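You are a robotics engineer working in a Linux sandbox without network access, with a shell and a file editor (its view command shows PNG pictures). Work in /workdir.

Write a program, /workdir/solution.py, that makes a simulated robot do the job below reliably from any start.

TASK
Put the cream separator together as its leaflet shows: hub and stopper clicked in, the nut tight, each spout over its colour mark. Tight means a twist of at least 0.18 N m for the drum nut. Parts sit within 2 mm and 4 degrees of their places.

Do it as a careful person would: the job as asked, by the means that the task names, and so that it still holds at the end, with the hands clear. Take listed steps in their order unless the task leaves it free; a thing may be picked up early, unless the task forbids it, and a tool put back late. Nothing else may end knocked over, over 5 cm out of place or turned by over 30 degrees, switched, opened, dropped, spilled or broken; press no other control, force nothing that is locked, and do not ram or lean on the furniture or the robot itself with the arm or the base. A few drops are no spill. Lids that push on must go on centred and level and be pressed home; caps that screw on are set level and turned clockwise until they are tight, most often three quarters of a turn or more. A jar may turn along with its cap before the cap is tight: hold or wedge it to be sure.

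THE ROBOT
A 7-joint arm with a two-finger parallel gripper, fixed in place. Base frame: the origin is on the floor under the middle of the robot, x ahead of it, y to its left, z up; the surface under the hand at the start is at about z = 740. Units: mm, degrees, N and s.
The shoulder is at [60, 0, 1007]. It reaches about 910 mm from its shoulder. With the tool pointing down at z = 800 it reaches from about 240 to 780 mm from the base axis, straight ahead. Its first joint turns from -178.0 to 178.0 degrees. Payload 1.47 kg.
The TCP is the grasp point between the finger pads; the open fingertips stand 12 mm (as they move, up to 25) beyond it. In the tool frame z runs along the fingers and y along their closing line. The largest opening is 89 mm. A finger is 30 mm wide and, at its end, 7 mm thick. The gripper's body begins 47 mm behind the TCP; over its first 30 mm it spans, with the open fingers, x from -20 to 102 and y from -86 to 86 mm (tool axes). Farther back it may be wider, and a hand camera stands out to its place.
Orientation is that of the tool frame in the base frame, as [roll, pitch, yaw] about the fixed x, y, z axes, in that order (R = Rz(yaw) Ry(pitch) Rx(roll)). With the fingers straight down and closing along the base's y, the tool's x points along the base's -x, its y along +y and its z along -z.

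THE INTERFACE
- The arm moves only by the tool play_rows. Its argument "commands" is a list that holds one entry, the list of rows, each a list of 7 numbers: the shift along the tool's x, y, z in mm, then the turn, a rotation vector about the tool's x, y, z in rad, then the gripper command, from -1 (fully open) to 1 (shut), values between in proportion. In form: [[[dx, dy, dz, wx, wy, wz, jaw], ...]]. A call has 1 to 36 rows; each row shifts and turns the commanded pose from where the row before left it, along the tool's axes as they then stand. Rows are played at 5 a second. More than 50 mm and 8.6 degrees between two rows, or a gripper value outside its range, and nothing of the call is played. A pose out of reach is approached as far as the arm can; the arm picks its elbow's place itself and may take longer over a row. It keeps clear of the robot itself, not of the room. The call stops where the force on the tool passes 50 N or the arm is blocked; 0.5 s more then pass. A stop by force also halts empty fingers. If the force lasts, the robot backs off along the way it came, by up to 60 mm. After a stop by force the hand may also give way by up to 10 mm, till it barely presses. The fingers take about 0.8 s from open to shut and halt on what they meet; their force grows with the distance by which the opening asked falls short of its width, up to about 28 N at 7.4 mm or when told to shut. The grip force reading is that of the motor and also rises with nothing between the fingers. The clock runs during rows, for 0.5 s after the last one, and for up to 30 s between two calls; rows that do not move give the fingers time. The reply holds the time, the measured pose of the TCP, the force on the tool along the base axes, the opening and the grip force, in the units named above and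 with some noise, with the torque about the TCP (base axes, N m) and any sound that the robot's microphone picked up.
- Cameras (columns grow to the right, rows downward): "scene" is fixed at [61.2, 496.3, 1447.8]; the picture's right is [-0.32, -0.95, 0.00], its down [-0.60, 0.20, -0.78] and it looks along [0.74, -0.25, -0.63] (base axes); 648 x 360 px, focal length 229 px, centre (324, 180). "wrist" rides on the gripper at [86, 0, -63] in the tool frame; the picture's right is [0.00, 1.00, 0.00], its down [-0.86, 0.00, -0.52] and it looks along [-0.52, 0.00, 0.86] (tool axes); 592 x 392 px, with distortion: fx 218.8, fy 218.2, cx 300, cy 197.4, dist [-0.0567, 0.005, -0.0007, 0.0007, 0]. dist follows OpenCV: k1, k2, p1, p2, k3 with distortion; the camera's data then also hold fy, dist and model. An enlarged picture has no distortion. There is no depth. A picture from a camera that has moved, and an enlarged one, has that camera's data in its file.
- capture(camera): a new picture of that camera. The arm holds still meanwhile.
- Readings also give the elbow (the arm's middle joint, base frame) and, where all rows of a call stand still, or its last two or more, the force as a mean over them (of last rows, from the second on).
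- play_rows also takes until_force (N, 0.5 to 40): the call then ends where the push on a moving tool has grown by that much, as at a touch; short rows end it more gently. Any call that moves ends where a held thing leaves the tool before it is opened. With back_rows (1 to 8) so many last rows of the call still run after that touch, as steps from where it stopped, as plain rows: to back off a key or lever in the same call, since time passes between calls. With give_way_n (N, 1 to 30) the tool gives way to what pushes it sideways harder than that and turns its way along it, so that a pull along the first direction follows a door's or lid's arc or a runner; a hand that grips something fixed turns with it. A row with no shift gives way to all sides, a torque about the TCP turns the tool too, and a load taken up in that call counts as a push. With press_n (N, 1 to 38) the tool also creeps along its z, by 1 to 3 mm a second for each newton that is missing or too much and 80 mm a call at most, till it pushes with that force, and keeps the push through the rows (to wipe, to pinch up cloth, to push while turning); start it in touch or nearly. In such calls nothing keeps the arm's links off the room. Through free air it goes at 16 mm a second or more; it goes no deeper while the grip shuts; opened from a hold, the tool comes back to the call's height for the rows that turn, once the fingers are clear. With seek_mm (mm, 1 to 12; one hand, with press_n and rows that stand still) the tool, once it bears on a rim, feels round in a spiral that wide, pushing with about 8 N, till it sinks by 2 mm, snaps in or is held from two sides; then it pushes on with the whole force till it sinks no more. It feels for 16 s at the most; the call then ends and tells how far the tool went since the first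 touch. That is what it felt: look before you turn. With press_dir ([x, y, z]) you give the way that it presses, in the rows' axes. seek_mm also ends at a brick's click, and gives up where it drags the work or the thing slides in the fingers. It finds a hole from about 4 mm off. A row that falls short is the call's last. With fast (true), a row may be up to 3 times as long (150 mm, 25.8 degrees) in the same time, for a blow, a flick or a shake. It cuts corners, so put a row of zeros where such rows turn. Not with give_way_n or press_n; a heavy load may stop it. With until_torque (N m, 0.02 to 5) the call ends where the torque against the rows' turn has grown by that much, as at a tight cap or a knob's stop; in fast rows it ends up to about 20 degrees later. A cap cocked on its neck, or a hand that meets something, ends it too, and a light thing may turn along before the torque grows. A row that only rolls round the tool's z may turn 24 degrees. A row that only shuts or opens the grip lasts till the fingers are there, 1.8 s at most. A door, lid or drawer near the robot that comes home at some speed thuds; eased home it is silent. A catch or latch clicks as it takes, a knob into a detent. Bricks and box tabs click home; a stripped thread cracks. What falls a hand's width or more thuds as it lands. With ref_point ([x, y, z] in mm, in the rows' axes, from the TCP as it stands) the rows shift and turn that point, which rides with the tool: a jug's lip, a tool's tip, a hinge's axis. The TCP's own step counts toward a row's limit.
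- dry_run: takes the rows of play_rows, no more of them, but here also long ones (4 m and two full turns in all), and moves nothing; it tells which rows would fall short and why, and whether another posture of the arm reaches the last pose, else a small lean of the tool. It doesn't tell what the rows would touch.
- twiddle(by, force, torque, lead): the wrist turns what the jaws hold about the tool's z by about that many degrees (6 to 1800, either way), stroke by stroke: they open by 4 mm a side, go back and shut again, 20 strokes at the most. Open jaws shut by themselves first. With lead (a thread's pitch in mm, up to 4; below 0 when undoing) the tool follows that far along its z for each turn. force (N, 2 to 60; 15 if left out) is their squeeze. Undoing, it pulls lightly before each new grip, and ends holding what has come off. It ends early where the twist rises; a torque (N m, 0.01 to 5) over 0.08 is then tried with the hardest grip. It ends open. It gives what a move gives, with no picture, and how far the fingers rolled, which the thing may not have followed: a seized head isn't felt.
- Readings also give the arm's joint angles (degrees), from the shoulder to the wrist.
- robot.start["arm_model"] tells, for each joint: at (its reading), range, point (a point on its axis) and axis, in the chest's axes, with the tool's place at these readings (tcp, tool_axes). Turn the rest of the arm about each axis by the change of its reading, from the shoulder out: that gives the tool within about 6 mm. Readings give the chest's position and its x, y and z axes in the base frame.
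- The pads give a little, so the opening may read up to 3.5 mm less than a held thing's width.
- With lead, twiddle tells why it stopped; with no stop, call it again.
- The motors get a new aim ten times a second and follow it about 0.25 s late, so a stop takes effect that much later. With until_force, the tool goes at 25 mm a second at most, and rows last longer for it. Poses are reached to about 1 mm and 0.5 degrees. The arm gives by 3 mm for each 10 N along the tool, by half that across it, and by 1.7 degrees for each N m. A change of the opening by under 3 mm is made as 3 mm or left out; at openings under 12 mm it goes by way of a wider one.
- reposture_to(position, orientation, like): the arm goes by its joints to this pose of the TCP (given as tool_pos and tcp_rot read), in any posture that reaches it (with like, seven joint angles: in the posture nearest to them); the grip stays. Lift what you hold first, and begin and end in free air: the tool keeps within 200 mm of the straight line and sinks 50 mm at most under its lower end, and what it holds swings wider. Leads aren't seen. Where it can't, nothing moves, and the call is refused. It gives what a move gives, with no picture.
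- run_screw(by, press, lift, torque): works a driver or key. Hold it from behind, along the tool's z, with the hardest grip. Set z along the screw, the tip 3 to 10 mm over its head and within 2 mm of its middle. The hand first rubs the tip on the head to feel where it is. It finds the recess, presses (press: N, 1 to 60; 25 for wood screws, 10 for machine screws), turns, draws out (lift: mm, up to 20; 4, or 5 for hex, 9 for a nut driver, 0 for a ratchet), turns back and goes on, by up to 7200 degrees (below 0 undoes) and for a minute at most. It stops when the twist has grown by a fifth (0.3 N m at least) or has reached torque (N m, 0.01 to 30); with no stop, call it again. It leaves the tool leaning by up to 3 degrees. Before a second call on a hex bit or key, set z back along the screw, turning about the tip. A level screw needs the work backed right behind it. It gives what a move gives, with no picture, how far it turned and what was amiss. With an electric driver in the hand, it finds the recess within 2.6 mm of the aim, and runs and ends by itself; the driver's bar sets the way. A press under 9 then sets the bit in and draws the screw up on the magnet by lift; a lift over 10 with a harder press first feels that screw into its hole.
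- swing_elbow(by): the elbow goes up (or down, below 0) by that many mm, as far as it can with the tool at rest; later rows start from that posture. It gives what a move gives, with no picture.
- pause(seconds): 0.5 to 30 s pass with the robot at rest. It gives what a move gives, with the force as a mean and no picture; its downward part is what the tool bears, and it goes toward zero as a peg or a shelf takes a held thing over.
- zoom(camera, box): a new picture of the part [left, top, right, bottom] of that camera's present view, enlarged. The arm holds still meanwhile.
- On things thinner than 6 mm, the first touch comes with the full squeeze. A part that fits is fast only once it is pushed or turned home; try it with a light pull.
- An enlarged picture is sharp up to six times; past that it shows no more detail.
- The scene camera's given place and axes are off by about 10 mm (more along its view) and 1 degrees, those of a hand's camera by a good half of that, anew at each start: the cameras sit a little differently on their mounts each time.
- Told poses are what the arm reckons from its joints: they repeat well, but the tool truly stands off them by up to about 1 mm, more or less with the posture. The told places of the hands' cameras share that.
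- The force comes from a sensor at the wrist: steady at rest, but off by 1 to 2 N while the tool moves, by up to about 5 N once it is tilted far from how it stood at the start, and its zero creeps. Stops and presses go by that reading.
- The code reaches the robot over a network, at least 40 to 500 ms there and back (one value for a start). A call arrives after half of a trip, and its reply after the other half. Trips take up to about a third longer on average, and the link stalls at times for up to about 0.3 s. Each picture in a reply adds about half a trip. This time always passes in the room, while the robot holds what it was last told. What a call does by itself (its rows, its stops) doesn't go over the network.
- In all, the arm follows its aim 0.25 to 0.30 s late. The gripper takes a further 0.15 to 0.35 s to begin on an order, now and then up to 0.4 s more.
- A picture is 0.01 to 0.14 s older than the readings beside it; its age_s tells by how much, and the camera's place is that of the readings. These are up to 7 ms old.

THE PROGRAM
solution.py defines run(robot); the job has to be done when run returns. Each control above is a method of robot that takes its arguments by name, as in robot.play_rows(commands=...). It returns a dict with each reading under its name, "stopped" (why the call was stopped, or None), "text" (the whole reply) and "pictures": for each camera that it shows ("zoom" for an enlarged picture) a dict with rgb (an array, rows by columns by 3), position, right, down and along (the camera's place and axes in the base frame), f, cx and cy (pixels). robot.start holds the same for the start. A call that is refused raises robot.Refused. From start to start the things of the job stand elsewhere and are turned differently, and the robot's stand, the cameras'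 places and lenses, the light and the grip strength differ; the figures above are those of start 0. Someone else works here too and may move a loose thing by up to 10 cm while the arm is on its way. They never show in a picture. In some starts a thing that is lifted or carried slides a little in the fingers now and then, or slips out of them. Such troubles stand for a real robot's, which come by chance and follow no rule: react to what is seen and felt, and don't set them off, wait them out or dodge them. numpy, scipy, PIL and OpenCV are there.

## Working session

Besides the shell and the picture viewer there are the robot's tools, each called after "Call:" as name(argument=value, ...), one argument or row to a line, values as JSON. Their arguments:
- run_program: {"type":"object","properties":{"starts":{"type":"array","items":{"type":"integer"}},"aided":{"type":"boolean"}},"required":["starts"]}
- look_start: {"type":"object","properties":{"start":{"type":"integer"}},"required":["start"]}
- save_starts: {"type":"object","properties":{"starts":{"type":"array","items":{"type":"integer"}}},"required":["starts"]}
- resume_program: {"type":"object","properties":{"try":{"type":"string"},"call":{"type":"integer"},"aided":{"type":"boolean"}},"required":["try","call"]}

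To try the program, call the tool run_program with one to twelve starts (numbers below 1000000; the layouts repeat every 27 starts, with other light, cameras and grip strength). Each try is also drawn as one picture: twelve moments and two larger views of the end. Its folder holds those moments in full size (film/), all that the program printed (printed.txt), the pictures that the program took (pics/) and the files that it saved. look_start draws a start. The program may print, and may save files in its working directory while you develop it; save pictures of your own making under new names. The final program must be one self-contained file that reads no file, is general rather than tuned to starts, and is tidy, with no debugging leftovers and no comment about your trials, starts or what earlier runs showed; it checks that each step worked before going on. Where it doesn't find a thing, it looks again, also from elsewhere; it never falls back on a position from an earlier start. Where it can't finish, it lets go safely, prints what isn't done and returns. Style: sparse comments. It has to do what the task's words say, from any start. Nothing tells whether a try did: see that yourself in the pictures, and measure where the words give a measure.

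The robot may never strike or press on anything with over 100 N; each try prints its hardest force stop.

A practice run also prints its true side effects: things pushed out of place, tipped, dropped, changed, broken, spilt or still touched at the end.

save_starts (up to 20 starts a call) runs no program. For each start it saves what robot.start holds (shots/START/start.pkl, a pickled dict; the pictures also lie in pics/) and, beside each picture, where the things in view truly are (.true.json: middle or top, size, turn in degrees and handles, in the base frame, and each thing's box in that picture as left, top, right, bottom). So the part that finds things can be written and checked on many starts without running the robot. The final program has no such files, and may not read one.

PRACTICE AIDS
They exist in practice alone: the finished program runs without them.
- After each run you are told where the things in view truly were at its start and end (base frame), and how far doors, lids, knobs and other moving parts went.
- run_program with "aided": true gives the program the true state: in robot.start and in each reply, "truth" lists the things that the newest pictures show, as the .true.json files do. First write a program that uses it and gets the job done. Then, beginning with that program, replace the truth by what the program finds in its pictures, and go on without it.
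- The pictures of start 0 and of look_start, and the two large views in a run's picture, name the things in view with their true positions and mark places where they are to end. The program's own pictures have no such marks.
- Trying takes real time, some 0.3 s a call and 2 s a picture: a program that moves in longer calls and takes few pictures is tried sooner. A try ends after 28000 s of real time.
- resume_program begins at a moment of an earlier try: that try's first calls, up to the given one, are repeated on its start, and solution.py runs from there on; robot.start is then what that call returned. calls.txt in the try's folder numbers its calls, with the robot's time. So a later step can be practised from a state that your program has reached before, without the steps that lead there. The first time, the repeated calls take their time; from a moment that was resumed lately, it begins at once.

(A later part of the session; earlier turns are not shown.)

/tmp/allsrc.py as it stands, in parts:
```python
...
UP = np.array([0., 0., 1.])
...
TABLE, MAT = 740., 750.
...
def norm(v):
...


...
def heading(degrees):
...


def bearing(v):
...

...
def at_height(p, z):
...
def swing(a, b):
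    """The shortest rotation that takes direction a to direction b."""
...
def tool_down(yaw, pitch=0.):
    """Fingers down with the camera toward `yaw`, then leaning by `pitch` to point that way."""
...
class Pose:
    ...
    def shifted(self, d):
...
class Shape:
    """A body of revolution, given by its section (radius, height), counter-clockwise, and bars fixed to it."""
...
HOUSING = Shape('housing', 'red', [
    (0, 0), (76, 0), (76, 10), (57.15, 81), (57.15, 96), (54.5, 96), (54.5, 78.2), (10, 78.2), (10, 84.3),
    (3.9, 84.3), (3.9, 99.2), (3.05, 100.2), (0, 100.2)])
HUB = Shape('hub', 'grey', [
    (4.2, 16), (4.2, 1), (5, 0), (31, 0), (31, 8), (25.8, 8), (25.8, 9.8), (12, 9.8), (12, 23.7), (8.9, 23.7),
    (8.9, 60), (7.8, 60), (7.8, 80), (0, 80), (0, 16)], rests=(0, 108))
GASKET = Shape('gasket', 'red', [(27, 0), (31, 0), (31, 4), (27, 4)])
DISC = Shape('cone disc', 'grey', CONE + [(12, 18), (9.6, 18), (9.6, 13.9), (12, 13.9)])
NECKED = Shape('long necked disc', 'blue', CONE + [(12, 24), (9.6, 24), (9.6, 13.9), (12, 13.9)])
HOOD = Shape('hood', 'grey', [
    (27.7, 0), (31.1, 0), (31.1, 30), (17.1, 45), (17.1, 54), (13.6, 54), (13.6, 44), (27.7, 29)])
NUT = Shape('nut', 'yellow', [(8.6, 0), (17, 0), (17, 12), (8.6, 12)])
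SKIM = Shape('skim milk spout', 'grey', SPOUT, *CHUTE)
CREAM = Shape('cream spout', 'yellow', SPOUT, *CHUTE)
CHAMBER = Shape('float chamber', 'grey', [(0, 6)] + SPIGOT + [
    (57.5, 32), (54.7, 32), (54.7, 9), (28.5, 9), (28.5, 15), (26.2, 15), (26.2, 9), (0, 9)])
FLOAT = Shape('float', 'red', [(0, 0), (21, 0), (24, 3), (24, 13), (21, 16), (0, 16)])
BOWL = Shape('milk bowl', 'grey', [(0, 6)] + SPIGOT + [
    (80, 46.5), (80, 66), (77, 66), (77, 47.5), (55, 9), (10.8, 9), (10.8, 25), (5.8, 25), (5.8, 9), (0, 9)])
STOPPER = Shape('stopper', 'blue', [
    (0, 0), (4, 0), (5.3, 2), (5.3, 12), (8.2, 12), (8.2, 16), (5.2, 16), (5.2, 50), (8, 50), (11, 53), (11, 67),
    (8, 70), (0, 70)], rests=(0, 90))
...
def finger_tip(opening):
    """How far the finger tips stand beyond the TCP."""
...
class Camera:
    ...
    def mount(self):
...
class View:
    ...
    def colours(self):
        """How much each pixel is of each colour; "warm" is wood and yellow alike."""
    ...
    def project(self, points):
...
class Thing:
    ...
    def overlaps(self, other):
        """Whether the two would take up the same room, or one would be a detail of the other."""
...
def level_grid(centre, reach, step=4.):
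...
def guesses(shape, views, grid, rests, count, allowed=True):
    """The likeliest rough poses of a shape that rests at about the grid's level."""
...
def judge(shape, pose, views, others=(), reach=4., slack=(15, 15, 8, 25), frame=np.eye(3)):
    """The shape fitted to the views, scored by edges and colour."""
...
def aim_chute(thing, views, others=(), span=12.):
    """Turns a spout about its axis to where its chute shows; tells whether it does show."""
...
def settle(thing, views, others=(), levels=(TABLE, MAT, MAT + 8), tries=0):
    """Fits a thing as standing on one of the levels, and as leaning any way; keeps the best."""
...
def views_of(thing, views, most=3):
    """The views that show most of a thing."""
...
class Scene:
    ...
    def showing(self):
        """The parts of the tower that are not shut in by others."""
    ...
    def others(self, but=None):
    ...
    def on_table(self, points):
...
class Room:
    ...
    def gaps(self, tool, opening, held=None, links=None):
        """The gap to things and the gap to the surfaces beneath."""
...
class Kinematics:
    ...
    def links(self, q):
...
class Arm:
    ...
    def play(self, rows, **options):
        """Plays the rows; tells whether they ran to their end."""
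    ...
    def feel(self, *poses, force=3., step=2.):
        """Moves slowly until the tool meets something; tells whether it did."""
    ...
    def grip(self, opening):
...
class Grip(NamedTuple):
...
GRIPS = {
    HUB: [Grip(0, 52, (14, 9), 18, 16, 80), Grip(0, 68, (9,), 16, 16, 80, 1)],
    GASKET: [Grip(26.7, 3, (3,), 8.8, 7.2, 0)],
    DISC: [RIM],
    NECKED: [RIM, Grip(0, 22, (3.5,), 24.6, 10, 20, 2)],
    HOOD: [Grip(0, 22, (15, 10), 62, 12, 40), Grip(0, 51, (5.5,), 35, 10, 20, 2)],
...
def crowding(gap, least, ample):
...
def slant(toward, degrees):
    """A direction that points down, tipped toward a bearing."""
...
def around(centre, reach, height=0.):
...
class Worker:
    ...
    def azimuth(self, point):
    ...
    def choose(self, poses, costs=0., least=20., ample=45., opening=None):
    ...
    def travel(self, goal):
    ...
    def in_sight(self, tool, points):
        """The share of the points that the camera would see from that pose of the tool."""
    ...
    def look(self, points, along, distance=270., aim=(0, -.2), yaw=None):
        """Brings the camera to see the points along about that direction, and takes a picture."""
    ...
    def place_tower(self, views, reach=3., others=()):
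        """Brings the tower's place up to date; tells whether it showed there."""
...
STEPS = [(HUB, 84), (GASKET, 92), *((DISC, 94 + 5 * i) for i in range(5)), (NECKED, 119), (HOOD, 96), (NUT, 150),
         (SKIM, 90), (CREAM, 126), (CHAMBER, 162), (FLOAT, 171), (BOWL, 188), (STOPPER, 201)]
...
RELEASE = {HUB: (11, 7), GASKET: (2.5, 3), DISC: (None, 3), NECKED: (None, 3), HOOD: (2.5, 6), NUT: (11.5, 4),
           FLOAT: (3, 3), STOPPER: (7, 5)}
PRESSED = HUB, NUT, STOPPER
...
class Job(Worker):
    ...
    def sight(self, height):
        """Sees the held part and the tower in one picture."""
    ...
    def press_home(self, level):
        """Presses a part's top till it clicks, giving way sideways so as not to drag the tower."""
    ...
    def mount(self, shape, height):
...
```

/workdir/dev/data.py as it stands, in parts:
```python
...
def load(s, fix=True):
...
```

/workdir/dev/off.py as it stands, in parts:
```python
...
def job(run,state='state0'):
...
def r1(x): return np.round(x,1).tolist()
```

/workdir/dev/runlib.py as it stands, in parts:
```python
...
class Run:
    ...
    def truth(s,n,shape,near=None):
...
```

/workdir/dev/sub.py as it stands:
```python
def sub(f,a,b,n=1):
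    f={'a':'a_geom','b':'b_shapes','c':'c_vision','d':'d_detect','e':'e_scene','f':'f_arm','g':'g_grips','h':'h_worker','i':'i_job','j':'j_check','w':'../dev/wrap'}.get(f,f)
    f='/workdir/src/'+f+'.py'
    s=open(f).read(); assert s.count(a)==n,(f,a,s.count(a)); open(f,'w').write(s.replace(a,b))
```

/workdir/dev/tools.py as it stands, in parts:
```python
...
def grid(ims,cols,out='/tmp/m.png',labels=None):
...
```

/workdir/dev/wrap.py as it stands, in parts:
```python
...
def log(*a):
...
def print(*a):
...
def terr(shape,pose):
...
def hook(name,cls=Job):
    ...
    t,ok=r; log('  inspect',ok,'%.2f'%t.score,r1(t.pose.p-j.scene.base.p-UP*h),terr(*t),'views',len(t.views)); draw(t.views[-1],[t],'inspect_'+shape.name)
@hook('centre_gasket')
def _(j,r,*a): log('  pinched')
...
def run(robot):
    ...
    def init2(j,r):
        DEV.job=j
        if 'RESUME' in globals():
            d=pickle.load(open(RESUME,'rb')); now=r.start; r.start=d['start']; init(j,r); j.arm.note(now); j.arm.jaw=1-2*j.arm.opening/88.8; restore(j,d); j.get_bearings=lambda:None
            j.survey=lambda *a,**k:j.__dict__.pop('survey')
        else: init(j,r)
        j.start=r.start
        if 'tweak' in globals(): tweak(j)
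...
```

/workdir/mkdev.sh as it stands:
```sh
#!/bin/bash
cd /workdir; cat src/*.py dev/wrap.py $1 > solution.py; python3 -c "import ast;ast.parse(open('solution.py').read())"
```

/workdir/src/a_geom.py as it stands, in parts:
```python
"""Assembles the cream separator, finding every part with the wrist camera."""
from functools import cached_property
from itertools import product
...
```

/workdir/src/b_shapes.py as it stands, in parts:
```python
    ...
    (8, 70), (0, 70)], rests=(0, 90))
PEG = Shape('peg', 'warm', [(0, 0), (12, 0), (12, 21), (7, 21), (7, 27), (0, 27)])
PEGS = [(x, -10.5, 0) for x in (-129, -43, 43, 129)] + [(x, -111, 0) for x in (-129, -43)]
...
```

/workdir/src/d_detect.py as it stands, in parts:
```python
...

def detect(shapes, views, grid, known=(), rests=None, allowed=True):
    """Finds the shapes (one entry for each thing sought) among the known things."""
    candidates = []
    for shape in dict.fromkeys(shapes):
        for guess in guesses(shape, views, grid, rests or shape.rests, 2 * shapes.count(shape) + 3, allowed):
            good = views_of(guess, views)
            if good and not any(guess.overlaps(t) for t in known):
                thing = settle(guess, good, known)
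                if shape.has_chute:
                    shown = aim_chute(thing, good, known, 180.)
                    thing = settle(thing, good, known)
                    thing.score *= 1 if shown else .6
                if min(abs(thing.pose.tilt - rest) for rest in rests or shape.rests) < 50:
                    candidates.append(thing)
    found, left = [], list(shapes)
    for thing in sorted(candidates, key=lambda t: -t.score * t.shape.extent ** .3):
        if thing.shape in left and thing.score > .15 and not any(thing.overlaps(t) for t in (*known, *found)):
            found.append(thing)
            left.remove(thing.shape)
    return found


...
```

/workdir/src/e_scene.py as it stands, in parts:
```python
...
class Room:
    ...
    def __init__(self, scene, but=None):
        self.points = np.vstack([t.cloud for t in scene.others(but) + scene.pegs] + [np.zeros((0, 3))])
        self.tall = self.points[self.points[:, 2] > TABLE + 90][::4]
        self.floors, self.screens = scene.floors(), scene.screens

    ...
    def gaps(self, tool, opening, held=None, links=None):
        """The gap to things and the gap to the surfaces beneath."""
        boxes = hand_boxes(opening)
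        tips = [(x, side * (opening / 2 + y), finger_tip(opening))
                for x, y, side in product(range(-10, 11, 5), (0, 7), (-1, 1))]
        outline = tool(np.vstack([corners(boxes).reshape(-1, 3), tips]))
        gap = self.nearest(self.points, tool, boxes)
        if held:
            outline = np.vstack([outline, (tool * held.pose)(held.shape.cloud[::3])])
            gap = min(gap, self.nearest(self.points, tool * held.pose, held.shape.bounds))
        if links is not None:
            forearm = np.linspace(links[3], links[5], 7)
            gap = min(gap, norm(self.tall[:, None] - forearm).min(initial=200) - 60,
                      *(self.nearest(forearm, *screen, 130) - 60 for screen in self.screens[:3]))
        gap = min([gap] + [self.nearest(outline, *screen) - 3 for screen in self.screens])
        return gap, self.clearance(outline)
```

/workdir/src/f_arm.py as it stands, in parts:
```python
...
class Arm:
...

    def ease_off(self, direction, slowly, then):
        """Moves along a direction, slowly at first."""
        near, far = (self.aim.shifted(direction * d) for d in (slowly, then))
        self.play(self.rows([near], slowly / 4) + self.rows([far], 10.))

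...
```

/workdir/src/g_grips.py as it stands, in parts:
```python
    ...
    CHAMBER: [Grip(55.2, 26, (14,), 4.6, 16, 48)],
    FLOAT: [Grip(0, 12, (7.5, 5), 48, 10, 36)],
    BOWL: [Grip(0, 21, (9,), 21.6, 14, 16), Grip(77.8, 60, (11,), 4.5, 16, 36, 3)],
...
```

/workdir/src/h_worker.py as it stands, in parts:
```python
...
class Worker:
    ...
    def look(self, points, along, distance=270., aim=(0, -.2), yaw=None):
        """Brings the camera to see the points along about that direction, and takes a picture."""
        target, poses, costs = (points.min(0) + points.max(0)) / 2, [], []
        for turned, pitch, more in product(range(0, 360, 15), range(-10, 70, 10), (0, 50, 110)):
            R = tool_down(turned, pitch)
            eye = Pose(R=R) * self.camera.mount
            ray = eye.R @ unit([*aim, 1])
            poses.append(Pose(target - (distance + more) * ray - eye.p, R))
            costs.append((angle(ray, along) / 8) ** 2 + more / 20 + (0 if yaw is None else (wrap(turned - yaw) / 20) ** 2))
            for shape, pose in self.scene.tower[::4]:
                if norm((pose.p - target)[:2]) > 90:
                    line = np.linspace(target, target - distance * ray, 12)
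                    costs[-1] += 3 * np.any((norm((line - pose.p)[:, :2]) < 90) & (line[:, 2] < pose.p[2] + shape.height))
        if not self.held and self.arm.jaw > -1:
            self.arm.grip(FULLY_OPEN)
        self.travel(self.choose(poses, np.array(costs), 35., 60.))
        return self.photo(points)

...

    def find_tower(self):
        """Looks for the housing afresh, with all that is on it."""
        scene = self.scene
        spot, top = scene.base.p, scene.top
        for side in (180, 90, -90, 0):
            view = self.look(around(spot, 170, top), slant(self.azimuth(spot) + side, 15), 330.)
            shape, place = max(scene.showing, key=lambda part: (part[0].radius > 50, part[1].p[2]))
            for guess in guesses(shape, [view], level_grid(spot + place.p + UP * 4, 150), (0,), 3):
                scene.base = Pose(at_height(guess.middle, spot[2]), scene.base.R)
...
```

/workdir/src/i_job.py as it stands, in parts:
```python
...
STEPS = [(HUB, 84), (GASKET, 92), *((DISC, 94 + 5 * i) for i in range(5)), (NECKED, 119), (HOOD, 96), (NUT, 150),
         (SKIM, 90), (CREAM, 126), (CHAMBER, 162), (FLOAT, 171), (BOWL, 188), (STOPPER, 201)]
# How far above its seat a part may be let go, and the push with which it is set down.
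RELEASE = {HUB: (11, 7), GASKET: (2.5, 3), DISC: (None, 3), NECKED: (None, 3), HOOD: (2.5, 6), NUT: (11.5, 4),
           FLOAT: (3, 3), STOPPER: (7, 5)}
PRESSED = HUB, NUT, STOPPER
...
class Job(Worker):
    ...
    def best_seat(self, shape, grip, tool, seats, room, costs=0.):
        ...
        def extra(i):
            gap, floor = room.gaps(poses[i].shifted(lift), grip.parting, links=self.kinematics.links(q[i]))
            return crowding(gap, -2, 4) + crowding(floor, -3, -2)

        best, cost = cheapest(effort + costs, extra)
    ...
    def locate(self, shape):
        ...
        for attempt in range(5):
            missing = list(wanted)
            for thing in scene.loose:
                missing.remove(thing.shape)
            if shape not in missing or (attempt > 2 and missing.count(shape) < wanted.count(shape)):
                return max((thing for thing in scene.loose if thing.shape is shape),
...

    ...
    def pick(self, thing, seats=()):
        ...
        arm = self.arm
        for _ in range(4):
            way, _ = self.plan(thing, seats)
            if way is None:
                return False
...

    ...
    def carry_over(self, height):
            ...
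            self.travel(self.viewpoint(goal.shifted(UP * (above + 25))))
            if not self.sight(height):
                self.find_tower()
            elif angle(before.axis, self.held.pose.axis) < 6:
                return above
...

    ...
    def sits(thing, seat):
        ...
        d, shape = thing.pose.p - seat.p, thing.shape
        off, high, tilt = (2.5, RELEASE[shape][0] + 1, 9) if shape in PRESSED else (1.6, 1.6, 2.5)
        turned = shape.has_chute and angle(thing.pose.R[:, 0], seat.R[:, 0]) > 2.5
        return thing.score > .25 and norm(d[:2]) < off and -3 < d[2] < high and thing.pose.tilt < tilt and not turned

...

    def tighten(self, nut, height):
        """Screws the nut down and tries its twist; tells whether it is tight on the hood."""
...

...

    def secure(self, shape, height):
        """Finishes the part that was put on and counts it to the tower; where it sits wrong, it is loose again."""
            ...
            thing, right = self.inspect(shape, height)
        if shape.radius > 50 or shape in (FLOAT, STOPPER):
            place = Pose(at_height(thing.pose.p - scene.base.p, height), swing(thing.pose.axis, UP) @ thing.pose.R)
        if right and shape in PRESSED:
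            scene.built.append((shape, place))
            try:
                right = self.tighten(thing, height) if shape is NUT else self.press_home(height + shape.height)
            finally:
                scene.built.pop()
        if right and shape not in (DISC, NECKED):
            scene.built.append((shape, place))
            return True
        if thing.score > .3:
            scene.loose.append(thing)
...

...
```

Call:
run_program(
  starts=[20],
  aided=true,
)

```text
start 20: the program ran to its end; ended at 103 s after 91 calls; force stops 0; side effects: none; picture: runs/039_start20/film.png
truly, at the start (base frame, mm): separator housing middle [435.0, -27.0, 790.0], turned -88.0 degrees; rubber gasket middle [330.0, 200.0, 760.0], turned -91.0 degrees; cone disc middle [432.0, 370.0, 767.0], turned -90.0 degrees; cone disc middle [370.0, 290.0, 759.0], turned 76.0 degrees; cone disc middle [431.0, 198.0, 767.0], turned -90.0 degrees; cone disc middle [430.0, 112.0, 767.0], turned -90.0 degrees; cone disc middle [357.0, 150.0, 759.0], turned 134.0 degrees; long necked disc middle [264.0, 266.0, 758.0], turned -140.0 degrees; drum hood middle [541.0, 211.0, 777.0], turned -90.0 degrees; skim milk spout middle [351.0, -225.0, 771.0], turned 48.0 degrees; cream spout middle [324.0, -386.0, 771.0], turned -10.0 degrees; float chamber middle [601.0, 356.0, 765.0], turned 69.0 degrees; hollow float middle [473.0, -483.0, 754.0], turned 1.0 degrees; milk bowl middle [601.0, -207.0, 781.0], turned -90.0 degrees; drum hub middle [540.0, 116.0, 790.0], turned -90.0 degrees; drum nut middle [280.0, 64.0, 751.0], turned -168.0 degrees
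truly, at the end (base frame, mm): separator housing middle [435.0, -27.0, 790.0], turned -88.0 degrees; rubber gasket middle [330.0, 200.0, 760.0], turned -91.0 degrees; cone disc middle [432.0, 370.0, 767.0], turned -90.0 degrees; cone disc middle [370.0, 290.0, 759.0], turned 76.0 degrees; cone disc middle [431.0, 198.0, 767.0], turned -90.0 degrees; cone disc middle [430.0, 112.0, 767.0], turned -90.0 degrees; cone disc middle [357.0, 150.0, 759.0], turned 134.0 degrees; long necked disc middle [264.0, 266.0, 758.0], turned -140.0 degrees; drum hood middle [541.0, 211.0, 777.0], turned -90.0 degrees; skim milk spout middle [351.0, -225.0, 771.0], turned 48.0 degrees; cream spout middle [324.0, -386.0, 771.0], turned -10.0 degrees; float chamber middle [601.0, 356.0, 765.0], turned 69.0 degrees; milk bowl middle [601.0, -207.0, 781.0], turned -90.0 degrees; drum hub middle [540.0, 116.0, 790.0], turned -90.0 degrees; drum nut middle [280.0, 64.0, 751.0], turned -168.0 degrees; milk stopper middle [484.0, -252.0, 760.0], turned 97.0 degrees
CRASH
```

```bash
cd /workdir; dev/lg 039
```

```text
[8] zero -0.1+0.6-0.6 -0.1+0.6-0.3 -0.1+0.6-0.3 -0.1+0.6-0.3 -0.1+0.6-0.3 -0.1+0.6-0.3 -0.1+0.6-0.3 [0.1,-0.2,-0.1]
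[16] full -0.2-0.5-0.7 -0.1-0.1+0.6 +0.7+0.4+0.4 -0.6+0.2-0.5 +0.2-0.3+0.5 -0.5+0.3-0.7 +0.4-0.5+0.4 [-0.3,0.2,0.4]
[24] pos +0.0+0.4-0.1 +0.0+0.4-0.3 -0.2-1.3-0.3 -0.1+0.4+0.8 +0.1+0.1-0.2 +0.0+0.1-0.2 +0.0+0.1-0.2 [0.2,-0.1,-0.1]
[32] pos.6 -0.1+0.1-0.5 +0.0+0.1-0.2 +0.0+0.1-0.2 +0.0+0.1-0.2 +0.0+0.1-0.2 +0.0+0.1-0.2 +0.6-0.8+0.7 [0.2,-0.1,-0.1]
[40] updown +0.3-0.2-0.9 -0.2+0.7-1.5 -0.4-0.9-1.3 +0.5-0.1-2.6 -0.2+0.7-3.3 -0.2-0.6-4.6 +0.7-0.2-4.3 [-0.2,0.1,-0.1]
[48] zero -0.4+0.1+0.2 -0.3+0.1+0.2 -0.3+0.1+0.3 -0.3+0.1+0.3 -0.3+0.1+0.3 -0.3+0.1+0.3 -0.3+0.1+0.3 [-0.1,-0.1,0.0]
[56] full -0.4-0.2+0.3 -0.5-0.3+0.3 +0.6+0.3-0.7 -0.3-0.1+0.3 +0.2+0.0+0.0 +0.1+0.4+0.0 +0.0+0.4-0.1 [-0.1,-0.1,0.0]
[64] pos -0.6+0.0+0.3 -0.3+0.1+0.2 +0.1-0.8-1.0 +0.3+1.0+0.1 -0.6+0.1+0.0 +0.1-0.6+0.1 +0.9-0.2+0.3 [-0.1,-0.1,0.0]
[72] pos.6 -1.2-0.1-0.8 -0.2+0.1+0.2 +0.3-0.2+0.4 +0.2-0.2+0.4 -0.4+0.5-0.6 -0.1+0.5-0.4 +0.5-0.3+0.9 [-0.1,-0.1,0.0]
[80] updown -0.2+0.4-0.7 -0.1+0.4-0.5 +0.9-0.4-1.5 -0.6-0.1-2.8 -0.5-0.2-2.7 +0.3+0.7-3.7 +0.0-1.1-4.5 [-0.1,-0.1,0.0]
[88] zero -40.1+131.1+4.4 -40.2+131.2+4.3 -40.2+131.2+4.3 -40.2+131.2+4.3 -40.2+131.2+4.3 -40.2+131.2+4.3 -40.2+131.2+4.3 [10.6,-0.1,-58.4]
[90] Traceback (most recent call last):
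 File "solution.py",line 2088,in run
 try: _run(Spy(robot))
 ~~~~^^^^^^^^^^^^
 File "solution.py",line 1937,in run
 job.assemble()
 ~~~~~~~~~~~~^^
 File "solution.py",line 2107,in go
 a.play([[*row,a.jaw]]); out.append(r1(a.pose.p-T.p))
 ~~~~~~^^^^^^^^^^^^^^^^
 File "solution.py",line 982,in play
 self.note(self.robot.play_rows(commands=[part.tolist()],**options))
 ~~~~~~~~~~~~~~~~~~~~^^^^^^^^^^^^^^^^^^^^^^^^^^^^^^^^^^^^^
 File "solution.py",line 1961,in g
 d=f(**kw); DEV.n+=1
 ~~~~~~~~~~~~^^
Refused: row 1 steps farther than a row can; nothing moved

[90] end,real 67 s
```

```bash
cd /workdir; cat > /tmp/e.py <<'EOF'
from sub import sub
sub('f','''    def ease_off(self''','''    def trim(self, pose):
        """The joints scatter a little at each move: steps on until they happen to stand very near the pose."""
        for _ in range(12):
            off = pose.p - self.pose.p
            if norm(off[:2]) < .35 and abs(off[2]) < .8:
                break
            self.play([[*(.5 * off @ self.pose.R), 0, 0, 0, self.jaw]])

    def ease_off(self''')
sub('e',"        self.tall = self.points[self.points[:, 2] > TABLE + 90][::4]\n","")
sub('e','''            forearm = np.linspace(links[3], links[5], 7)
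            gap = min(gap, norm(self.tall[:, None] - forearm).min(initial=200) - 60,
''','''            forearm = np.vstack([np.linspace(links[3], links[5], 7), links[6]])
            tall = self.points[self.points[:, 2] > forearm[:, 2].min() - 130][::4]
            gap = min(gap, norm(tall[:, None] - forearm).min(initial=200) - 65, forearm[:, 2].min() - MAT - 65,
''')
sub('h','''        for turned, pitch, more in product(range(0, 360, 15), range(-10, 70, 10), (0, 50, 110)):
''','''        while self.held and aim[1] > -.65 and not self.in_sight(Pose(), self.camera.mount([[0, 300 * aim[1] + 60, 300]])):
            aim = 0, aim[1] - .15
        for turned, pitch, more in product(range(0, 360, 15), range(-10, 70, 10), (0, 50, 110)):
''')
sub('h','''    def find_tower(self):''','''    def gauge(self):
        """Measures the housing and the parts on it from opposite sides, so that the camera's errors cancel."""
        scene, bases = self.scene, []
        points, places = around(scene.base.p, 80, scene.top), {shape: [] for shape, _ in scene.showing[1:]}
        toward = self.azimuth(scene.base.p)
        for side in sorted((-90, 90), key=lambda side: heading(toward + side) @ self.arm.pose.p):
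            view = self.look(points, slant(toward + side, 38), 200 + scene.top / 2)
            if not self.place_tower([view]):
                self.find_tower()
                return self.gauge()
            things = scene.others()
            housing, *parts = [judge(*thing, [view], [t for t in things if t is not thing], 2.5, (2, 2, .02, .01))
                               for thing in things[len(scene.loose):]]
            bases.append(housing.pose.p)
            for part in parts:
                places[part.shape] += [part.pose.p - housing.pose.p] * int(part.score > .15)
        scene.base = Pose(at_height(np.mean(bases, 0), scene.base.p[2]))
        for shape, place in scene.built:
            if shape in ROAMING and len(places.get(shape, ())) == 2:
                place.p[:2] = np.mean(places[shape], 0)[:2]

    def find_tower(self):''')
sub('b','''PEG = Shape(''','''# These sit with some play, so their places are measured.
ROAMING = HOOD, SKIM, CREAM, CHAMBER, FLOAT, BOWL, STOPPER
PEG = Shape(''')
sub('g',"FLOAT: [Grip(0, 12, (7.5, 5), 48, 10, 36)]","FLOAT: [Grip(0, 12, (5,), 48, 10, 24)]")
sub('i',"(STOPPER, 201)]","(STOPPER, 198.5)]")
sub('i',"FLOAT: (3, 3), STOPPER: (7, 5)}","FLOAT: (5, 3), STOPPER: (8, 5)}")
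sub('i','''            gap, floor = room.gaps(poses[i].shifted(lift), grip.parting, links=self.kinematics.links(q[i]))
            return crowding(gap, -2, 4) + crowding(floor, -3, -2)
''','''            links, back = self.kinematics.links(q[i]), -35 * poses[i].axis
            gap, floor = np.min([room.gaps(poses[i].shifted(d), grip.parting, links=links + d) for d in (lift, back)], 0)
            return crowding(gap, -2, 4) + crowding(floor, -9, -2)
''')
sub('i','''        for _ in range(4):
            before = self.held.pose
''','''        checked = False
        for _ in range(4):
            before = self.held.pose
''')
sub('i','''            if not self.sight(height):
                self.find_tower()
''','''            if not self.sight(height) and not checked:
                self.find_tower()
                checked = True
''')
sub('i','''        off, high, tilt = (2.5, RELEASE[shape][0] + 1, 9) if shape in PRESSED else (1.6, 1.6, 2.5)
''','''        off, high, tilt = (2.5, RELEASE[shape][0] + 1, 9) if shape in PRESSED else (1.6, 1.6, 2.5)
        off += 2 * (shape in ROAMING)
''')
sub('i','''    def tighten(self''','''    def true_up(self):
        """Brings the part last put on onto the housing's axis; tells whether it is near enough."""
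        shape, place = self.scene.built[-1]
        self.gauge()
        for _ in range(5):
            if norm(place.p[:2]) < .7:
                break
            self.pinch(GRIPS[shape][0], place.p)
            self.gauge()
        return norm(place.p[:2]) < 1.7

    def pinch(self, grip, place):
        """Shuts the fingers on a part where it ought to be, along the line on which it is off."""
        arm, point = self.arm, self.scene.base(UP * (place[2] + grip.height - 4 + finger_tip(grip.width)))
        ways = list(product((0, -15, 15), (0, 180), (-90, 90)))
        poses = [Pose(point + grip.radius * heading(bearing(place) + off + side), tool_down(bearing(place) + off + flip))
                 for off, side, flip in ways]
        pose = self.choose(poses, np.array([(off / 10) ** 2 for off, _, _ in ways]), -2., 2., grip.opening)
        arm.grip(grip.opening)
        self.travel(pose.shifted(UP * 25))
        if not arm.feel(pose, step=3.):
            arm.trim(pose)
            arm.grip(0)
            arm.grip(grip.opening)
        arm.ease_off(UP, 16, 40)

    def tighten(self''')
sub('i','''        if shape.radius > 50 or shape in (FLOAT, STOPPER):
            place = Pose(at_height(thing.pose.p - scene.base.p, height), swing(thing.pose.axis, UP) @ thing.pose.R)
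        if right and shape in PRESSED:
            scene.built.append((shape, place))
            try:
                right = self.tighten(thing, height) if shape is NUT else self.press_home(height + shape.height)
            finally:
                scene.built.pop()
        if right and shape not in (DISC, NECKED):
            scene.built.append((shape, place))
            return True
''','''        if shape in ROAMING:
            place = Pose(at_height(thing.pose.p - scene.base.p, height), swing(thing.pose.axis, UP) @ thing.pose.R)
        if right and shape not in (DISC, NECKED):
            scene.built.append((shape, place))
            try:
                right = self.finish(thing, height)
            finally:
                scene.built.pop()
            if right:
                scene.built.append((shape, place))
                return True
''')
sub('i','''    def secure(self''','''    def finish(self, thing, height):
        if thing.shape is NUT:
            return self.tighten(thing, height)
        if thing.shape in PRESSED and not self.press_home(height + thing.shape.height):
            return False
        return thing.shape not in ROAMING or self.true_up() or thing.shape is STOPPER

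    def secure(self''')
sub('w','''@hook('centre_gasket')''','''@hook('gauge')
def _(j,r):
    s=j.scene; log('  gauge',terr(HOUSING,s.base)[:22],' '.join('%s %+.1f%+.1f'%(a.name[:7],*b.p[:2]) for a,b in s.showing if a in ROAMING))
@hook('pinch')
def _(j,r,*a): log('  pinch')
@hook('centre_gasket')''')
EOF
./py /tmp/e.py; dev/lg 038_start3 500 530 | grep -v tower; cat > /tmp/a.py <<'EOF'
from off import *
r=Run('038_start5'); ns=[n for n in sorted(r.pics) if 39<n<=75]; V=[r[n] for n in ns]
t=[r.truth(n,HUB) for n in ns if r.truth(n,HUB)][0]; c=t.middle
vs=views_of(t,V,4); ims=[]
for v in vs:
    u=v.project(c); im=np.clip(v.rgb,0,255).astype(np.uint8)[...,::-1]
    M=np.array([[2,0,150-2*u[0]],[0,2,150-2*u[1]]]); ims.append(cv2.warpAffine(im,M,(300,300),flags=cv2.INTER_CUBIC))
    ims.append(cv2.warpAffine(np.uint8(255*np.dstack([v.colours['grey']]*3)),M,(300,300)))
grid(ims[::2]+ims[1::2],len(vs))
j=job('038_start5'); l,rr=j.scene.boards
g=level_grid(at_height((l.p+rr.p)/2,TABLE+6),620)
for q in guesses(HUB,V,g,HUB.rests,12,j.scene.on_table(g)): print(r1(q.middle),q.pose.tilt,round(q.score,3),round(settle(q,views_of(q,V)).score,2), round(norm(q.middle-c)))
EOF
./py /tmp/a.py
```

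```text
[500] inspect True 0.68 [-1.1,-1.0,0.0] err [0.7,-1.2,-0.9] tilt 0.0/0 views 1
[500] == MOUNTED float chamber 162 call 500
[500] plan float cost 5.9 w 48 lean 36 tool tilt 26 [824.0,178.2,778.7]
[503] confirm float moved 2.1 0.65 err [0.1,-1.7,-0.8] tilt 20.7/22
[503] plan float cost 4.9 w 48 lean 36 tool tilt 25 [824.2,178.3,778.4]
[505] confirm float moved 1.7 0.73 err [0.0,-1.8,-1.0] tilt 21.1/22
[509] gripped w 47.7 short -0.2
[512] held 0.78 shift [1.1,-0.8,0.1] turn 2.9 err [-0.1,-1.7,-1.3] tilt 2.7/2
[514] held 0.73 shift [-0.1,0.1,0.2] turn 1.4 err [0.1,-1.3,-1.2] tilt 1.5/1
[529] lowered False [[-0.0,0.3,4.6],[-0.1,0.4,4.7],[0.2,-0.4,5.0],[1.2,-0.1,4.6],[-1.9,-0.1,4.0]] F [0.2,0.9,0.2] w 47.7
[95.7, 807.5, 782.0] 0.0 0.23 0.24 283
[447.7, 187.5, 765.8] 108.0 0.21 0.23 461
[95.7, 831.5, 765.8] 108.0 0.167 0.27 298
[11.7, 679.5, 790.0] 0.0 0.163 0.19 308
[203.7, 511.5, 790.0] 0.0 0.161 0.21 163
[235.7, 595.5, 782.0] 0.0 0.154 0.18 87
[311.7, 627.5, 765.8] 108.0 0.149 0.62 3
[327.7, 203.5, 765.8] 108.0 0.143 0.2 426
[31.7, 595.5, 782.0] 0.0 0.138 0.18 285
[127.7, 519.5, 790.0] 0.0 0.132 0.17 218
[575.7, 351.5, 765.8] 108.0 0.127 0.14 381
[87.7, 779.5, 798.0] 0.0 0.123 0.15 274
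```

View /tmp/m.png

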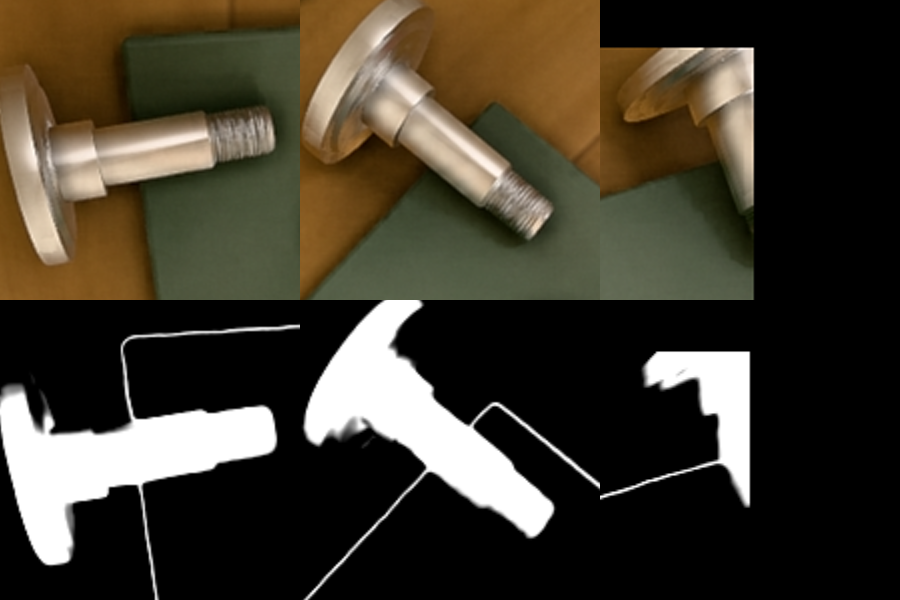

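```bash
cd /workdir; cat > /tmp/e.py <<'EOF'
from sub import sub
sub('g',"FLOAT: [Grip(0, 12, (5,), 48, 10, 24)]","FLOAT: [Grip(0, 12, (5,), 48, 10, 36)]")
sub('d','''def detect(shapes, views, grid, known=(), rests=None, allowed=True):
    """Finds the shapes (one entry for each thing sought) among the known things."""
    candidates = []
    for shape in dict.fromkeys(shapes):
        for guess in guesses(shape, views, grid, rests or shape.rests, 2 * shapes.count(shape) + 3, allowed):
            good = views_of(guess, views)
            if good and not any(guess.overlaps(t) for t in known):
                thing = settle(guess, good, known)
                if shape.has_chute:
                    shown = aim_chute(thing, good, known, 180.)
                    thing = settle(thing, good, known)
                    thing.score *= 1 if shown else .6
                if min(abs(thing.pose.tilt - rest) for rest in rests or shape.rests) < 50:
                    candidates.append(thing)
    found, left = [], list(shapes)
    for thing in sorted(candidates, key=lambda t: -t.score * t.shape.extent ** .3):
        if thing.shape in left and thing.score > .15 and not any(thing.overlaps(t) for t in (*known, *found)):
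            found.append(thing)
            left.remove(thing.shape)
    return found
''','''def candidates(shape, count, views, grid, known, rests, allowed):
    for other in known:
        if other.shape is not GASKET:
            allowed = allowed & (norm((grid - other.middle)[..., :2]) > .8 * min(other.shape.radius, other.shape.extent / 1.5))
    for guess in guesses(shape, views, grid, rests, count, allowed):
        good = views_of(guess, views)
        if good and not any(guess.overlaps(t) for t in known):
            thing = settle(guess, good, known)
            if shape.has_chute:
                shown = aim_chute(thing, good, known, 180.)
                thing = settle(thing, good, known)
                thing.score *= 1 if shown else .6
            if min(abs(thing.pose.tilt - rest) for rest in rests) < 50:
                yield thing


def detect(shapes, views, grid, known=(), rests=None, allowed=True):
    """Finds the shapes (one entry for each thing sought) among the known things; the plain ones first."""
    found, left = [], list(shapes)
    for least, more in ((.4, 3), (.27, 6)):
        things = [thing for shape in dict.fromkeys(left) for thing in candidates(
            shape, 2 * left.count(shape) + more, views, grid, [*known, *found], rests or shape.rests, allowed)]
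        for thing in sorted(things, key=lambda t: -t.score * t.shape.extent ** .3):
            if thing.shape in left and thing.score > least and not any(thing.overlaps(t) for t in (*known, *found)):
                found.append(thing)
                left.remove(thing.shape)
    return found
''')
EOF
./py /tmp/e.py; cat > /tmp/a.py <<'EOF'
from off import *
import time
r=Run('038_start5'); ns=[n for n in sorted(r.pics) if 39<n<=75]; V=[r[n] for n in ns]
j=job('038_start5'); l,rr=j.scene.boards; j.scene.loose=[]
g=level_grid(at_height((l.p+rr.p)/2,TABLE+6),620); t=time.time()
print([(q.shape.name,round(q.score,2)) for q in detect([s for s,_ in STEPS],V,g,j.scene.others(),None,j.scene.on_table(g))],time.time()-t)
for n in sorted(r.pics)[:12]:
    v=r[n]; h=r.truth(n,HOUSING)
    if h: print(n,[round(x.score,2) for x in detect([HOUSING],[v],level_grid(h.pose.p+UP*4,130))],end='')
EOF
./py /tmp/a.py; grep -n "survey;" runs/038_start*/log.txt | cut -c1-60; cat > /tmp/tw.py <<'EOF'
RESUME='/workdir/runs/038_start3/state0.pkl'
def tweak(j): j.steps=STEPS[10:]
EOF
./mkdev.sh /tmp/tw.py
```

```text
[('cream spout', np.float32(0.82)), ('skim milk spout', np.float32(0.81)), ('float chamber', np.float32(0.76)), ('float', np.float32(0.89)), ('milk bowl', np.float32(0.58)), ('hood', np.float32(0.72)), ('stopper', np.float32(0.68)), ('cone disc', np.float32(0.74)), ('long necked disc', np.float32(0.7)), ('cone disc', np.float32(0.69)), ('gasket', np.float32(0.59)), ('nut', np.float32(0.63)), ('cone disc', np.float32(0.53)), ('cone disc', np.float32(0.53)), ('hub', np.float32(0.62)), ('cone disc', np.float32(0.39))] 42.93654251098633
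2 []4 []6 [np.float32(0.52)]8 [np.float32(0.46)]10 [np.float32(0.46)]12 [np.float32(0.5)]15 [np.float32(0.67)]17 [np.float32(0.62)]19 [np.float32(0.64)]21 [np.float32(0.67)]23 [np.float32(0.57)]25 [np.float32(0.7)]runs/038_start1/log.txt:3:[ 178| 75] survey; boards [([502.2
runs/038_start20/log.txt:3:[ 174| 76] survey; boards [([440.
runs/038_start3/log.txt:3:[ 204| 76] survey; boards [([204.2
runs/038_start5/log.txt:3:[ 163| 75] survey; boards [([114.4
runs/038_start5/log.txt:20:[ 261|111] survey; boards [([114.
```

```bash
cd /workdir; cat > /tmp/e.py <<'EOF'
from sub import sub
sub('w',"d=pickle.load(open(RESUME,'rb')); now=r.start;","now=r.start; d=pickle.load(open(RESUME if isinstance(RESUME,str) else RESUME[min(RESUME,key=lambda t:abs(t-now['time_s']))],'rb'));")
EOF
./py /tmp/e.py; cat > /tmp/tw.py <<'EOF'
RESUME={204:'/workdir/runs/038_start3/state0.pkl',174:'/workdir/runs/038_start20/state0.pkl'}
def tweak(j): j.steps=STEPS[10:]
EOF
./mkdev.sh /tmp/tw.py
```

```text
(no output)
```

Call:
resume_program(
  try="038_start3",
  call=76,
  aided=true,
)

```text
start 3: the program ran to its end; ended at 206 s after 1 calls; force stops 0; side effects: none; picture: runs/040_start3/film.png
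truly, at the start (base frame, mm): separator housing middle [421.0, 381.0, 790.0], turned 50.0 degrees; rubber gasket middle [153.0, 451.0, 760.0], turned -46.0 degrees; cone disc middle [143.0, 652.0, 759.0], turned -82.0 degrees; cone disc middle [2.0, 546.0, 759.0], turned -64.0 degrees; cone disc middle [194.0, 540.0, 759.0], turned 116.0 degrees; cone disc middle [285.0, 458.0, 767.0], turned -46.0 degrees; cone disc middle [26.0, 627.0, 757.0], turned 42.0 degrees; long necked disc middle [250.0, 596.0, 762.0], turned 121.0 degrees; drum hood middle [341.0, 640.0, 777.0], turned -142.0 degrees; skim milk spout middle [493.0, 155.0, 771.0], turned 94.0 degrees; cream spout middle [589.0, 23.0, 771.0], turned 36.0 degrees; float chamber middle [277.0, 727.0, 765.0], turned -137.0 degrees; hollow float middle [822.0, 174.0, 756.0], turned -10.0 degrees; milk bowl middle [665.0, 291.0, 783.0], turned 49.0 degrees; drum hub middle [396.0, 576.0, 764.0], turned 73.0 degrees; drum nut middle [235.0, 323.0, 746.0], turned -16.0 degrees
truly, at the end (base frame, mm): separator housing middle [421.0, 381.0, 790.0], turned 50.0 degrees; rubber gasket middle [153.0, 451.0, 760.0], turned -46.0 degrees; cone disc middle [143.0, 652.0, 759.0], turned -82.0 degrees; cone disc middle [2.0, 546.0, 759.0], turned -64.0 degrees; cone disc middle [194.0, 540.0, 759.0], turned 116.0 degrees; cone disc middle [285.0, 458.0, 767.0], turned -46.0 degrees; cone disc middle [26.0, 627.0, 757.0], turned 42.0 degrees; long necked disc middle [250.0, 596.0, 762.0], turned 121.0 degrees; drum hood middle [341.0, 640.0, 777.0], turned -142.0 degrees; skim milk spout middle [493.0, 155.0, 771.0], turned 94.0 degrees; cream spout middle [589.0, 23.0, 771.0], turned 36.0 degrees; float chamber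 middle [277.0, 727.0, 765.0], turned -137.0 degrees; hollow float middle [822.0, 174.0, 756.0], turned -10.0 degrees; milk bowl middle [665.0, 291.0, 783.0], turned 49.0 degrees; drum hub middle [396.0, 576.0, 764.0], turned 73.0 degrees; drum nut middle [235.0, 323.0, 746.0], turned -16.0 degrees
CRASH
```

```bash
cd /workdir; dev/lg 040 | grep -E 'gauge|pinch|MOUNT|!!|lowered|False|Error|line|end'
```

```text
 File "solution.py",line 2170,in run
 File "solution.py",line 2014,in run
 File "solution.py",line 1997,in assemble
 File "solution.py",line 2064,in g
 File "solution.py",line 1985,in mount
 File "solution.py",line 1959,in attempt
 File "solution.py",line 1474,in seats
 File "solution.py",line 2064,in g
 File "solution.py",line 1451,in mark
 File "solution.py",line 1277,in look
 File "solution.py",line 1233,in travel
 File "solution.py",line 2112,in g
 File "solution.py",line 1004,in move
 File "solution.py",line 991,in play
 File "solution.py",line 2038,in g
[0] end,real 119 s
```

```bash
cd /workdir; tail -3 runs/040*/log.txt; sed -i 's#j.arm.jaw=1-2\*j.arm.opening/88.8#j.arm.jaw=max(-1.,1-2*j.arm.opening/88.8)#' dev/wrap.py; ./mkdev.sh /tmp/tw.py
```

```text
Refused: -1.0045045045045047 is not a number from -1 to 1

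[   0|  0] end, real 119 s
```

Call:
resume_program(
  try="038_start3",
  call=76,
  aided=true,
)

```text
start 3: the program ran to its end; ended at 217 s after 4 calls; force stops 0; side effects: none; picture: runs/041_start3/film.png
truly, at the start (base frame, mm): separator housing middle [421.0, 381.0, 790.0], turned 50.0 degrees; rubber gasket middle [153.0, 451.0, 760.0], turned -46.0 degrees; cone disc middle [143.0, 652.0, 759.0], turned -82.0 degrees; cone disc middle [2.0, 546.0, 759.0], turned -64.0 degrees; cone disc middle [194.0, 540.0, 759.0], turned 116.0 degrees; cone disc middle [285.0, 458.0, 767.0], turned -46.0 degrees; cone disc middle [26.0, 627.0, 757.0], turned 42.0 degrees; long necked disc middle [250.0, 596.0, 762.0], turned 121.0 degrees; drum hood middle [341.0, 640.0, 777.0], turned -142.0 degrees; skim milk spout middle [493.0, 155.0, 771.0], turned 94.0 degrees; cream spout middle [589.0, 23.0, 771.0], turned 36.0 degrees; float chamber middle [277.0, 727.0, 765.0], turned -137.0 degrees; hollow float middle [822.0, 174.0, 756.0], turned -10.0 degrees; milk bowl middle [665.0, 291.0, 783.0], turned 49.0 degrees; drum hub middle [396.0, 576.0, 764.0], turned 73.0 degrees; drum nut middle [235.0, 323.0, 746.0], turned -16.0 degrees
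truly, at the end (base frame, mm): separator housing middle [421.0, 381.0, 790.0], turned 50.0 degrees; rubber gasket middle [153.0, 451.0, 760.0], turned -46.0 degrees; cone disc middle [143.0, 652.0, 759.0], turned -82.0 degrees; cone disc middle [2.0, 546.0, 759.0], turned -64.0 degrees; cone disc middle [194.0, 540.0, 759.0], turned 116.0 degrees; cone disc middle [285.0, 458.0, 767.0], turned -46.0 degrees; cone disc middle [26.0, 627.0, 757.0], turned 42.0 degrees; long necked disc middle [250.0, 596.0, 762.0], turned 121.0 degrees; drum hood middle [341.0, 640.0, 777.0], turned -142.0 degrees; skim milk spout middle [493.0, 155.0, 771.0], turned 94.0 degrees; cream spout middle [589.0, 23.0, 771.0], turned 36.0 degrees; float chamber middle [277.0, 727.0, 765.0], turned -137.0 degrees; hollow float middle [822.0, 174.0, 756.0], turned -10.0 degrees; milk bowl middle [665.0, 291.0, 783.0], turned 49.0 degrees; drum hub middle [396.0, 576.0, 764.0], turned 73.0 degrees; drum nut middle [235.0, 323.0, 746.0], turned -16.0 degrees
CRASH
```

```bash
cd /workdir; dev/lg 041 | grep -E 'gauge|pinch|MOUNT|!!|lowered|False|Error|line|end'
```

```text
 File "solution.py",line 2170,in run
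 File "solution.py",line 2014,in run
 File "solution.py",line 1997,in assemble
 File "solution.py",line 2064,in g
 File "solution.py",line 1985,in mount
 File "solution.py",line 1963,in attempt
 File "solution.py",line 1531,in locate
ValueError: list.remove(x): x not in list
[4] end,real 10 s
```

```bash
cd /workdir; cat > /tmp/e.py <<'EOF'
from sub import sub
sub('i','''            missing = list(wanted)
            for thing in scene.loose:
                missing.remove(thing.shape)
''','''            missing = list((Counter(wanted) - Counter(thing.shape for thing in scene.loose)).elements())
''')
sub('a','from functools','from collections import Counter\nfrom functools')
EOF
./py /tmp/e.py; ./mkdev.sh /tmp/tw.py
```

```text
(no output)
```

Call:
resume_program(
  try="038_start3",
  call=76,
  aided=true,
)

```text
start 3: the program ran to its end; ended at 414 s after 82 calls; force stops 0; side effects: none; picture: runs/042_start3/film.png
truly, at the start (base frame, mm): separator housing middle [421.0, 381.0, 790.0], turned 50.0 degrees; rubber gasket middle [153.0, 451.0, 760.0], turned -46.0 degrees; cone disc middle [143.0, 652.0, 759.0], turned -82.0 degrees; cone disc middle [2.0, 546.0, 759.0], turned -64.0 degrees; cone disc middle [194.0, 540.0, 759.0], turned 116.0 degrees; cone disc middle [285.0, 458.0, 767.0], turned -46.0 degrees; cone disc middle [26.0, 627.0, 757.0], turned 42.0 degrees; long necked disc middle [250.0, 596.0, 762.0], turned 121.0 degrees; drum hood middle [341.0, 640.0, 777.0], turned -142.0 degrees; skim milk spout middle [493.0, 155.0, 771.0], turned 94.0 degrees; cream spout middle [589.0, 23.0, 771.0], turned 36.0 degrees; float chamber middle [277.0, 727.0, 765.0], turned -137.0 degrees; hollow float middle [822.0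, 174.0, 756.0], turned -10.0 degrees; milk bowl middle [665.0, 291.0, 783.0], turned 49.0 degrees; drum hub middle [396.0, 576.0, 764.0], turned 73.0 degrees; drum nut middle [235.0, 323.0, 746.0], turned -16.0 degrees
truly, at the end (base frame, mm): separator housing middle [421.0, 381.0, 790.0], turned 50.0 degrees; rubber gasket middle [153.0, 451.0, 760.0], turned -46.0 degrees; cone disc middle [143.0, 652.0, 759.0], turned -82.0 degrees; cone disc middle [2.0, 546.0, 759.0], turned -64.0 degrees; cone disc middle [194.0, 540.0, 759.0], turned 116.0 degrees; cone disc middle [285.0, 458.0, 767.0], turned -46.0 degrees; cone disc middle [26.0, 627.0, 757.0], turned 42.0 degrees; long necked disc middle [250.0, 596.0, 762.0], turned 121.0 degrees; drum hood middle [341.0, 640.0, 777.0], turned -142.0 degrees; skim milk spout middle [425.0, 352.0, 851.0], turned 5.0 degrees; cream spout middle [589.0, 23.0, 771.0], turned 36.0 degrees; float chamber middle [277.0, 727.0, 765.0], turned -137.0 degrees; hollow float middle [822.0, 174.0, 756.0], turned -10.0 degrees; milk bowl middle [665.0, 291.0, 783.0], turned 49.0 degrees; drum hub middle [396.0, 576.0, 764.0], turned 73.0 degrees; drum nut middle [235.0, 323.0, 746.0], turned -16.0 degrees
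Stopped: the mark for the cream spout was not found. Not put on: cream spout, float chambe
```

```bash
cd /workdir; dev/lg 042 | grep -E 'gauge|pinch|MOUNT|!!|lowered|False|Error|line|end'; ./py dev/drift.py 042
```

```text
[20] lowered True [[0.4,0.2,0.6]] F [0.2,0.4,0.8] w 4.5
[28] gauge err [0.9,-1.9,-0.8] skim mi -0.8+0.2
[47] pinch
[52] gauge err [1.7,-2.9,-0.8] skim mi -0.9-0.3
[59] pinch
[64] gauge err [1.8,-2.8,-0.8] skim mi -0.2-0.0
[64] == MOUNTED skim milk spout 90 call 64
[81] !! Stopped: the mark for the cream spout was not found. Not put on: cream spout,float chamber,float,milk bowl,stopper.
[82] end,real 180 s
042
  23 skim mi +0-1
  50 skim mi +1-2
  62 skim mi +2-2
```

```bash
cd /workdir; dev/lg 042 20 82; cd runs/042*; ls o*; python3 ../../dev/mont.py /tmp/m.png 3 @0.55 $(ls o0[2-7]*tower.jpg | sed -n '2,3p;4,5p;8,9p')
```

```text
[20] lowered True [[0.4,0.2,0.6]] F [0.2,0.4,0.8] w 4.5
[23] tower True 0.43 [421.5,379.5,739.1] err [0.5,-1.5,-0.8] tilt 0.0/0
[23] inspect True 0.71 [-0.8,0.2,0.0] err [-0.3,-0.7,-0.9] tilt 0.0/0 yaw 1.1 views 1
[26] tower True 0.69 [421.7,379.2,739.1] err [0.7,-1.8,-0.8] tilt 0.0/0
[28] tower True 0.58 [422.2,378.9,739.1] err [1.2,-2.1,-0.8] tilt 0.0/0
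[28] gauge err [0.9,-1.9,-0.8] skim mi -0.8+0.2
[47] pinch
[50] tower True 0.61 [422.2,377.9,739.1] err [1.2,-3.1,-0.8] tilt 0.0/0
[52] tower True 0.52 [422.8,377.5,739.1] err [1.8,-3.5,-0.8] tilt 0.0/0
[52] gauge err [1.7,-2.9,-0.8] skim mi -0.9-0.3
[59] pinch
[62] tower True 0.58 [423.0,378.8,739.1] err [2.0,-2.2,-0.8] tilt 0.0/0
[64] tower True 0.51 [424.0,378.3,739.1] err [3.0,-2.7,-0.8] tilt 0.0/0
[64] gauge err [1.8,-2.8,-0.8] skim mi -0.2-0.0
[64] == MOUNTED skim milk spout 90 call 64
[66] tower True 0.59 [422.6,378.6,739.1] err [1.6,-2.4,-0.8] tilt 0.0/0
[68] tower True 0.61 [422.6,378.3,739.1] err [1.6,-2.7,-0.8] tilt 0.0/0
[70] tower True 0.59 [423.0,378.5,739.1] err [2.0,-2.5,-0.8] tilt 0.0/0
[72] tower True 0.62 [422.4,378.1,739.1] err [1.4,-2.9,-0.8] tilt 0.0/0
[74] tower True 0.55 [423.2,378.2,739.1] err [2.2,-2.8,-0.8] tilt 0.0/0
[76] tower True 0.65 [422.7,377.8,739.1] err [1.7,-3.2,-0.8] tilt 0.0/0
[79] tower True 0.58 [422.5,378.4,739.1] err [1.5,-2.6,-0.8] tilt 0.0/0
[81] tower True 0.58 [422.4,378.6,739.1] err [1.4,-2.4,-0.8] tilt 0.0/0
[81] !! Stopped: the mark for the cream spout was not found. Not put on: cream spout,float chamber,float,milk bowl,stopper.
[82] end,real 180 s
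o002_tower.jpg
o004_tower.jpg
o007_see_skim_milk_spout.jpg
o014_tower.jpg
o016_tower.jpg
o018_tower.jpg
o023_inspect_skim_milk_spout.jpg
o023_tower.jpg
o026_tower.jpg
o028_tower.jpg
o050_tower.jpg
o052_tower.jpg
o062_tower.jpg
o064_tower.jpg
o066_tower.jpg
o068_tower.jpg
o070_tower.jpg
o072_tower.jpg
o074_tower.jpg
o076_tower.jpg
o079_tower.jpg
o081_tower.jpg
```

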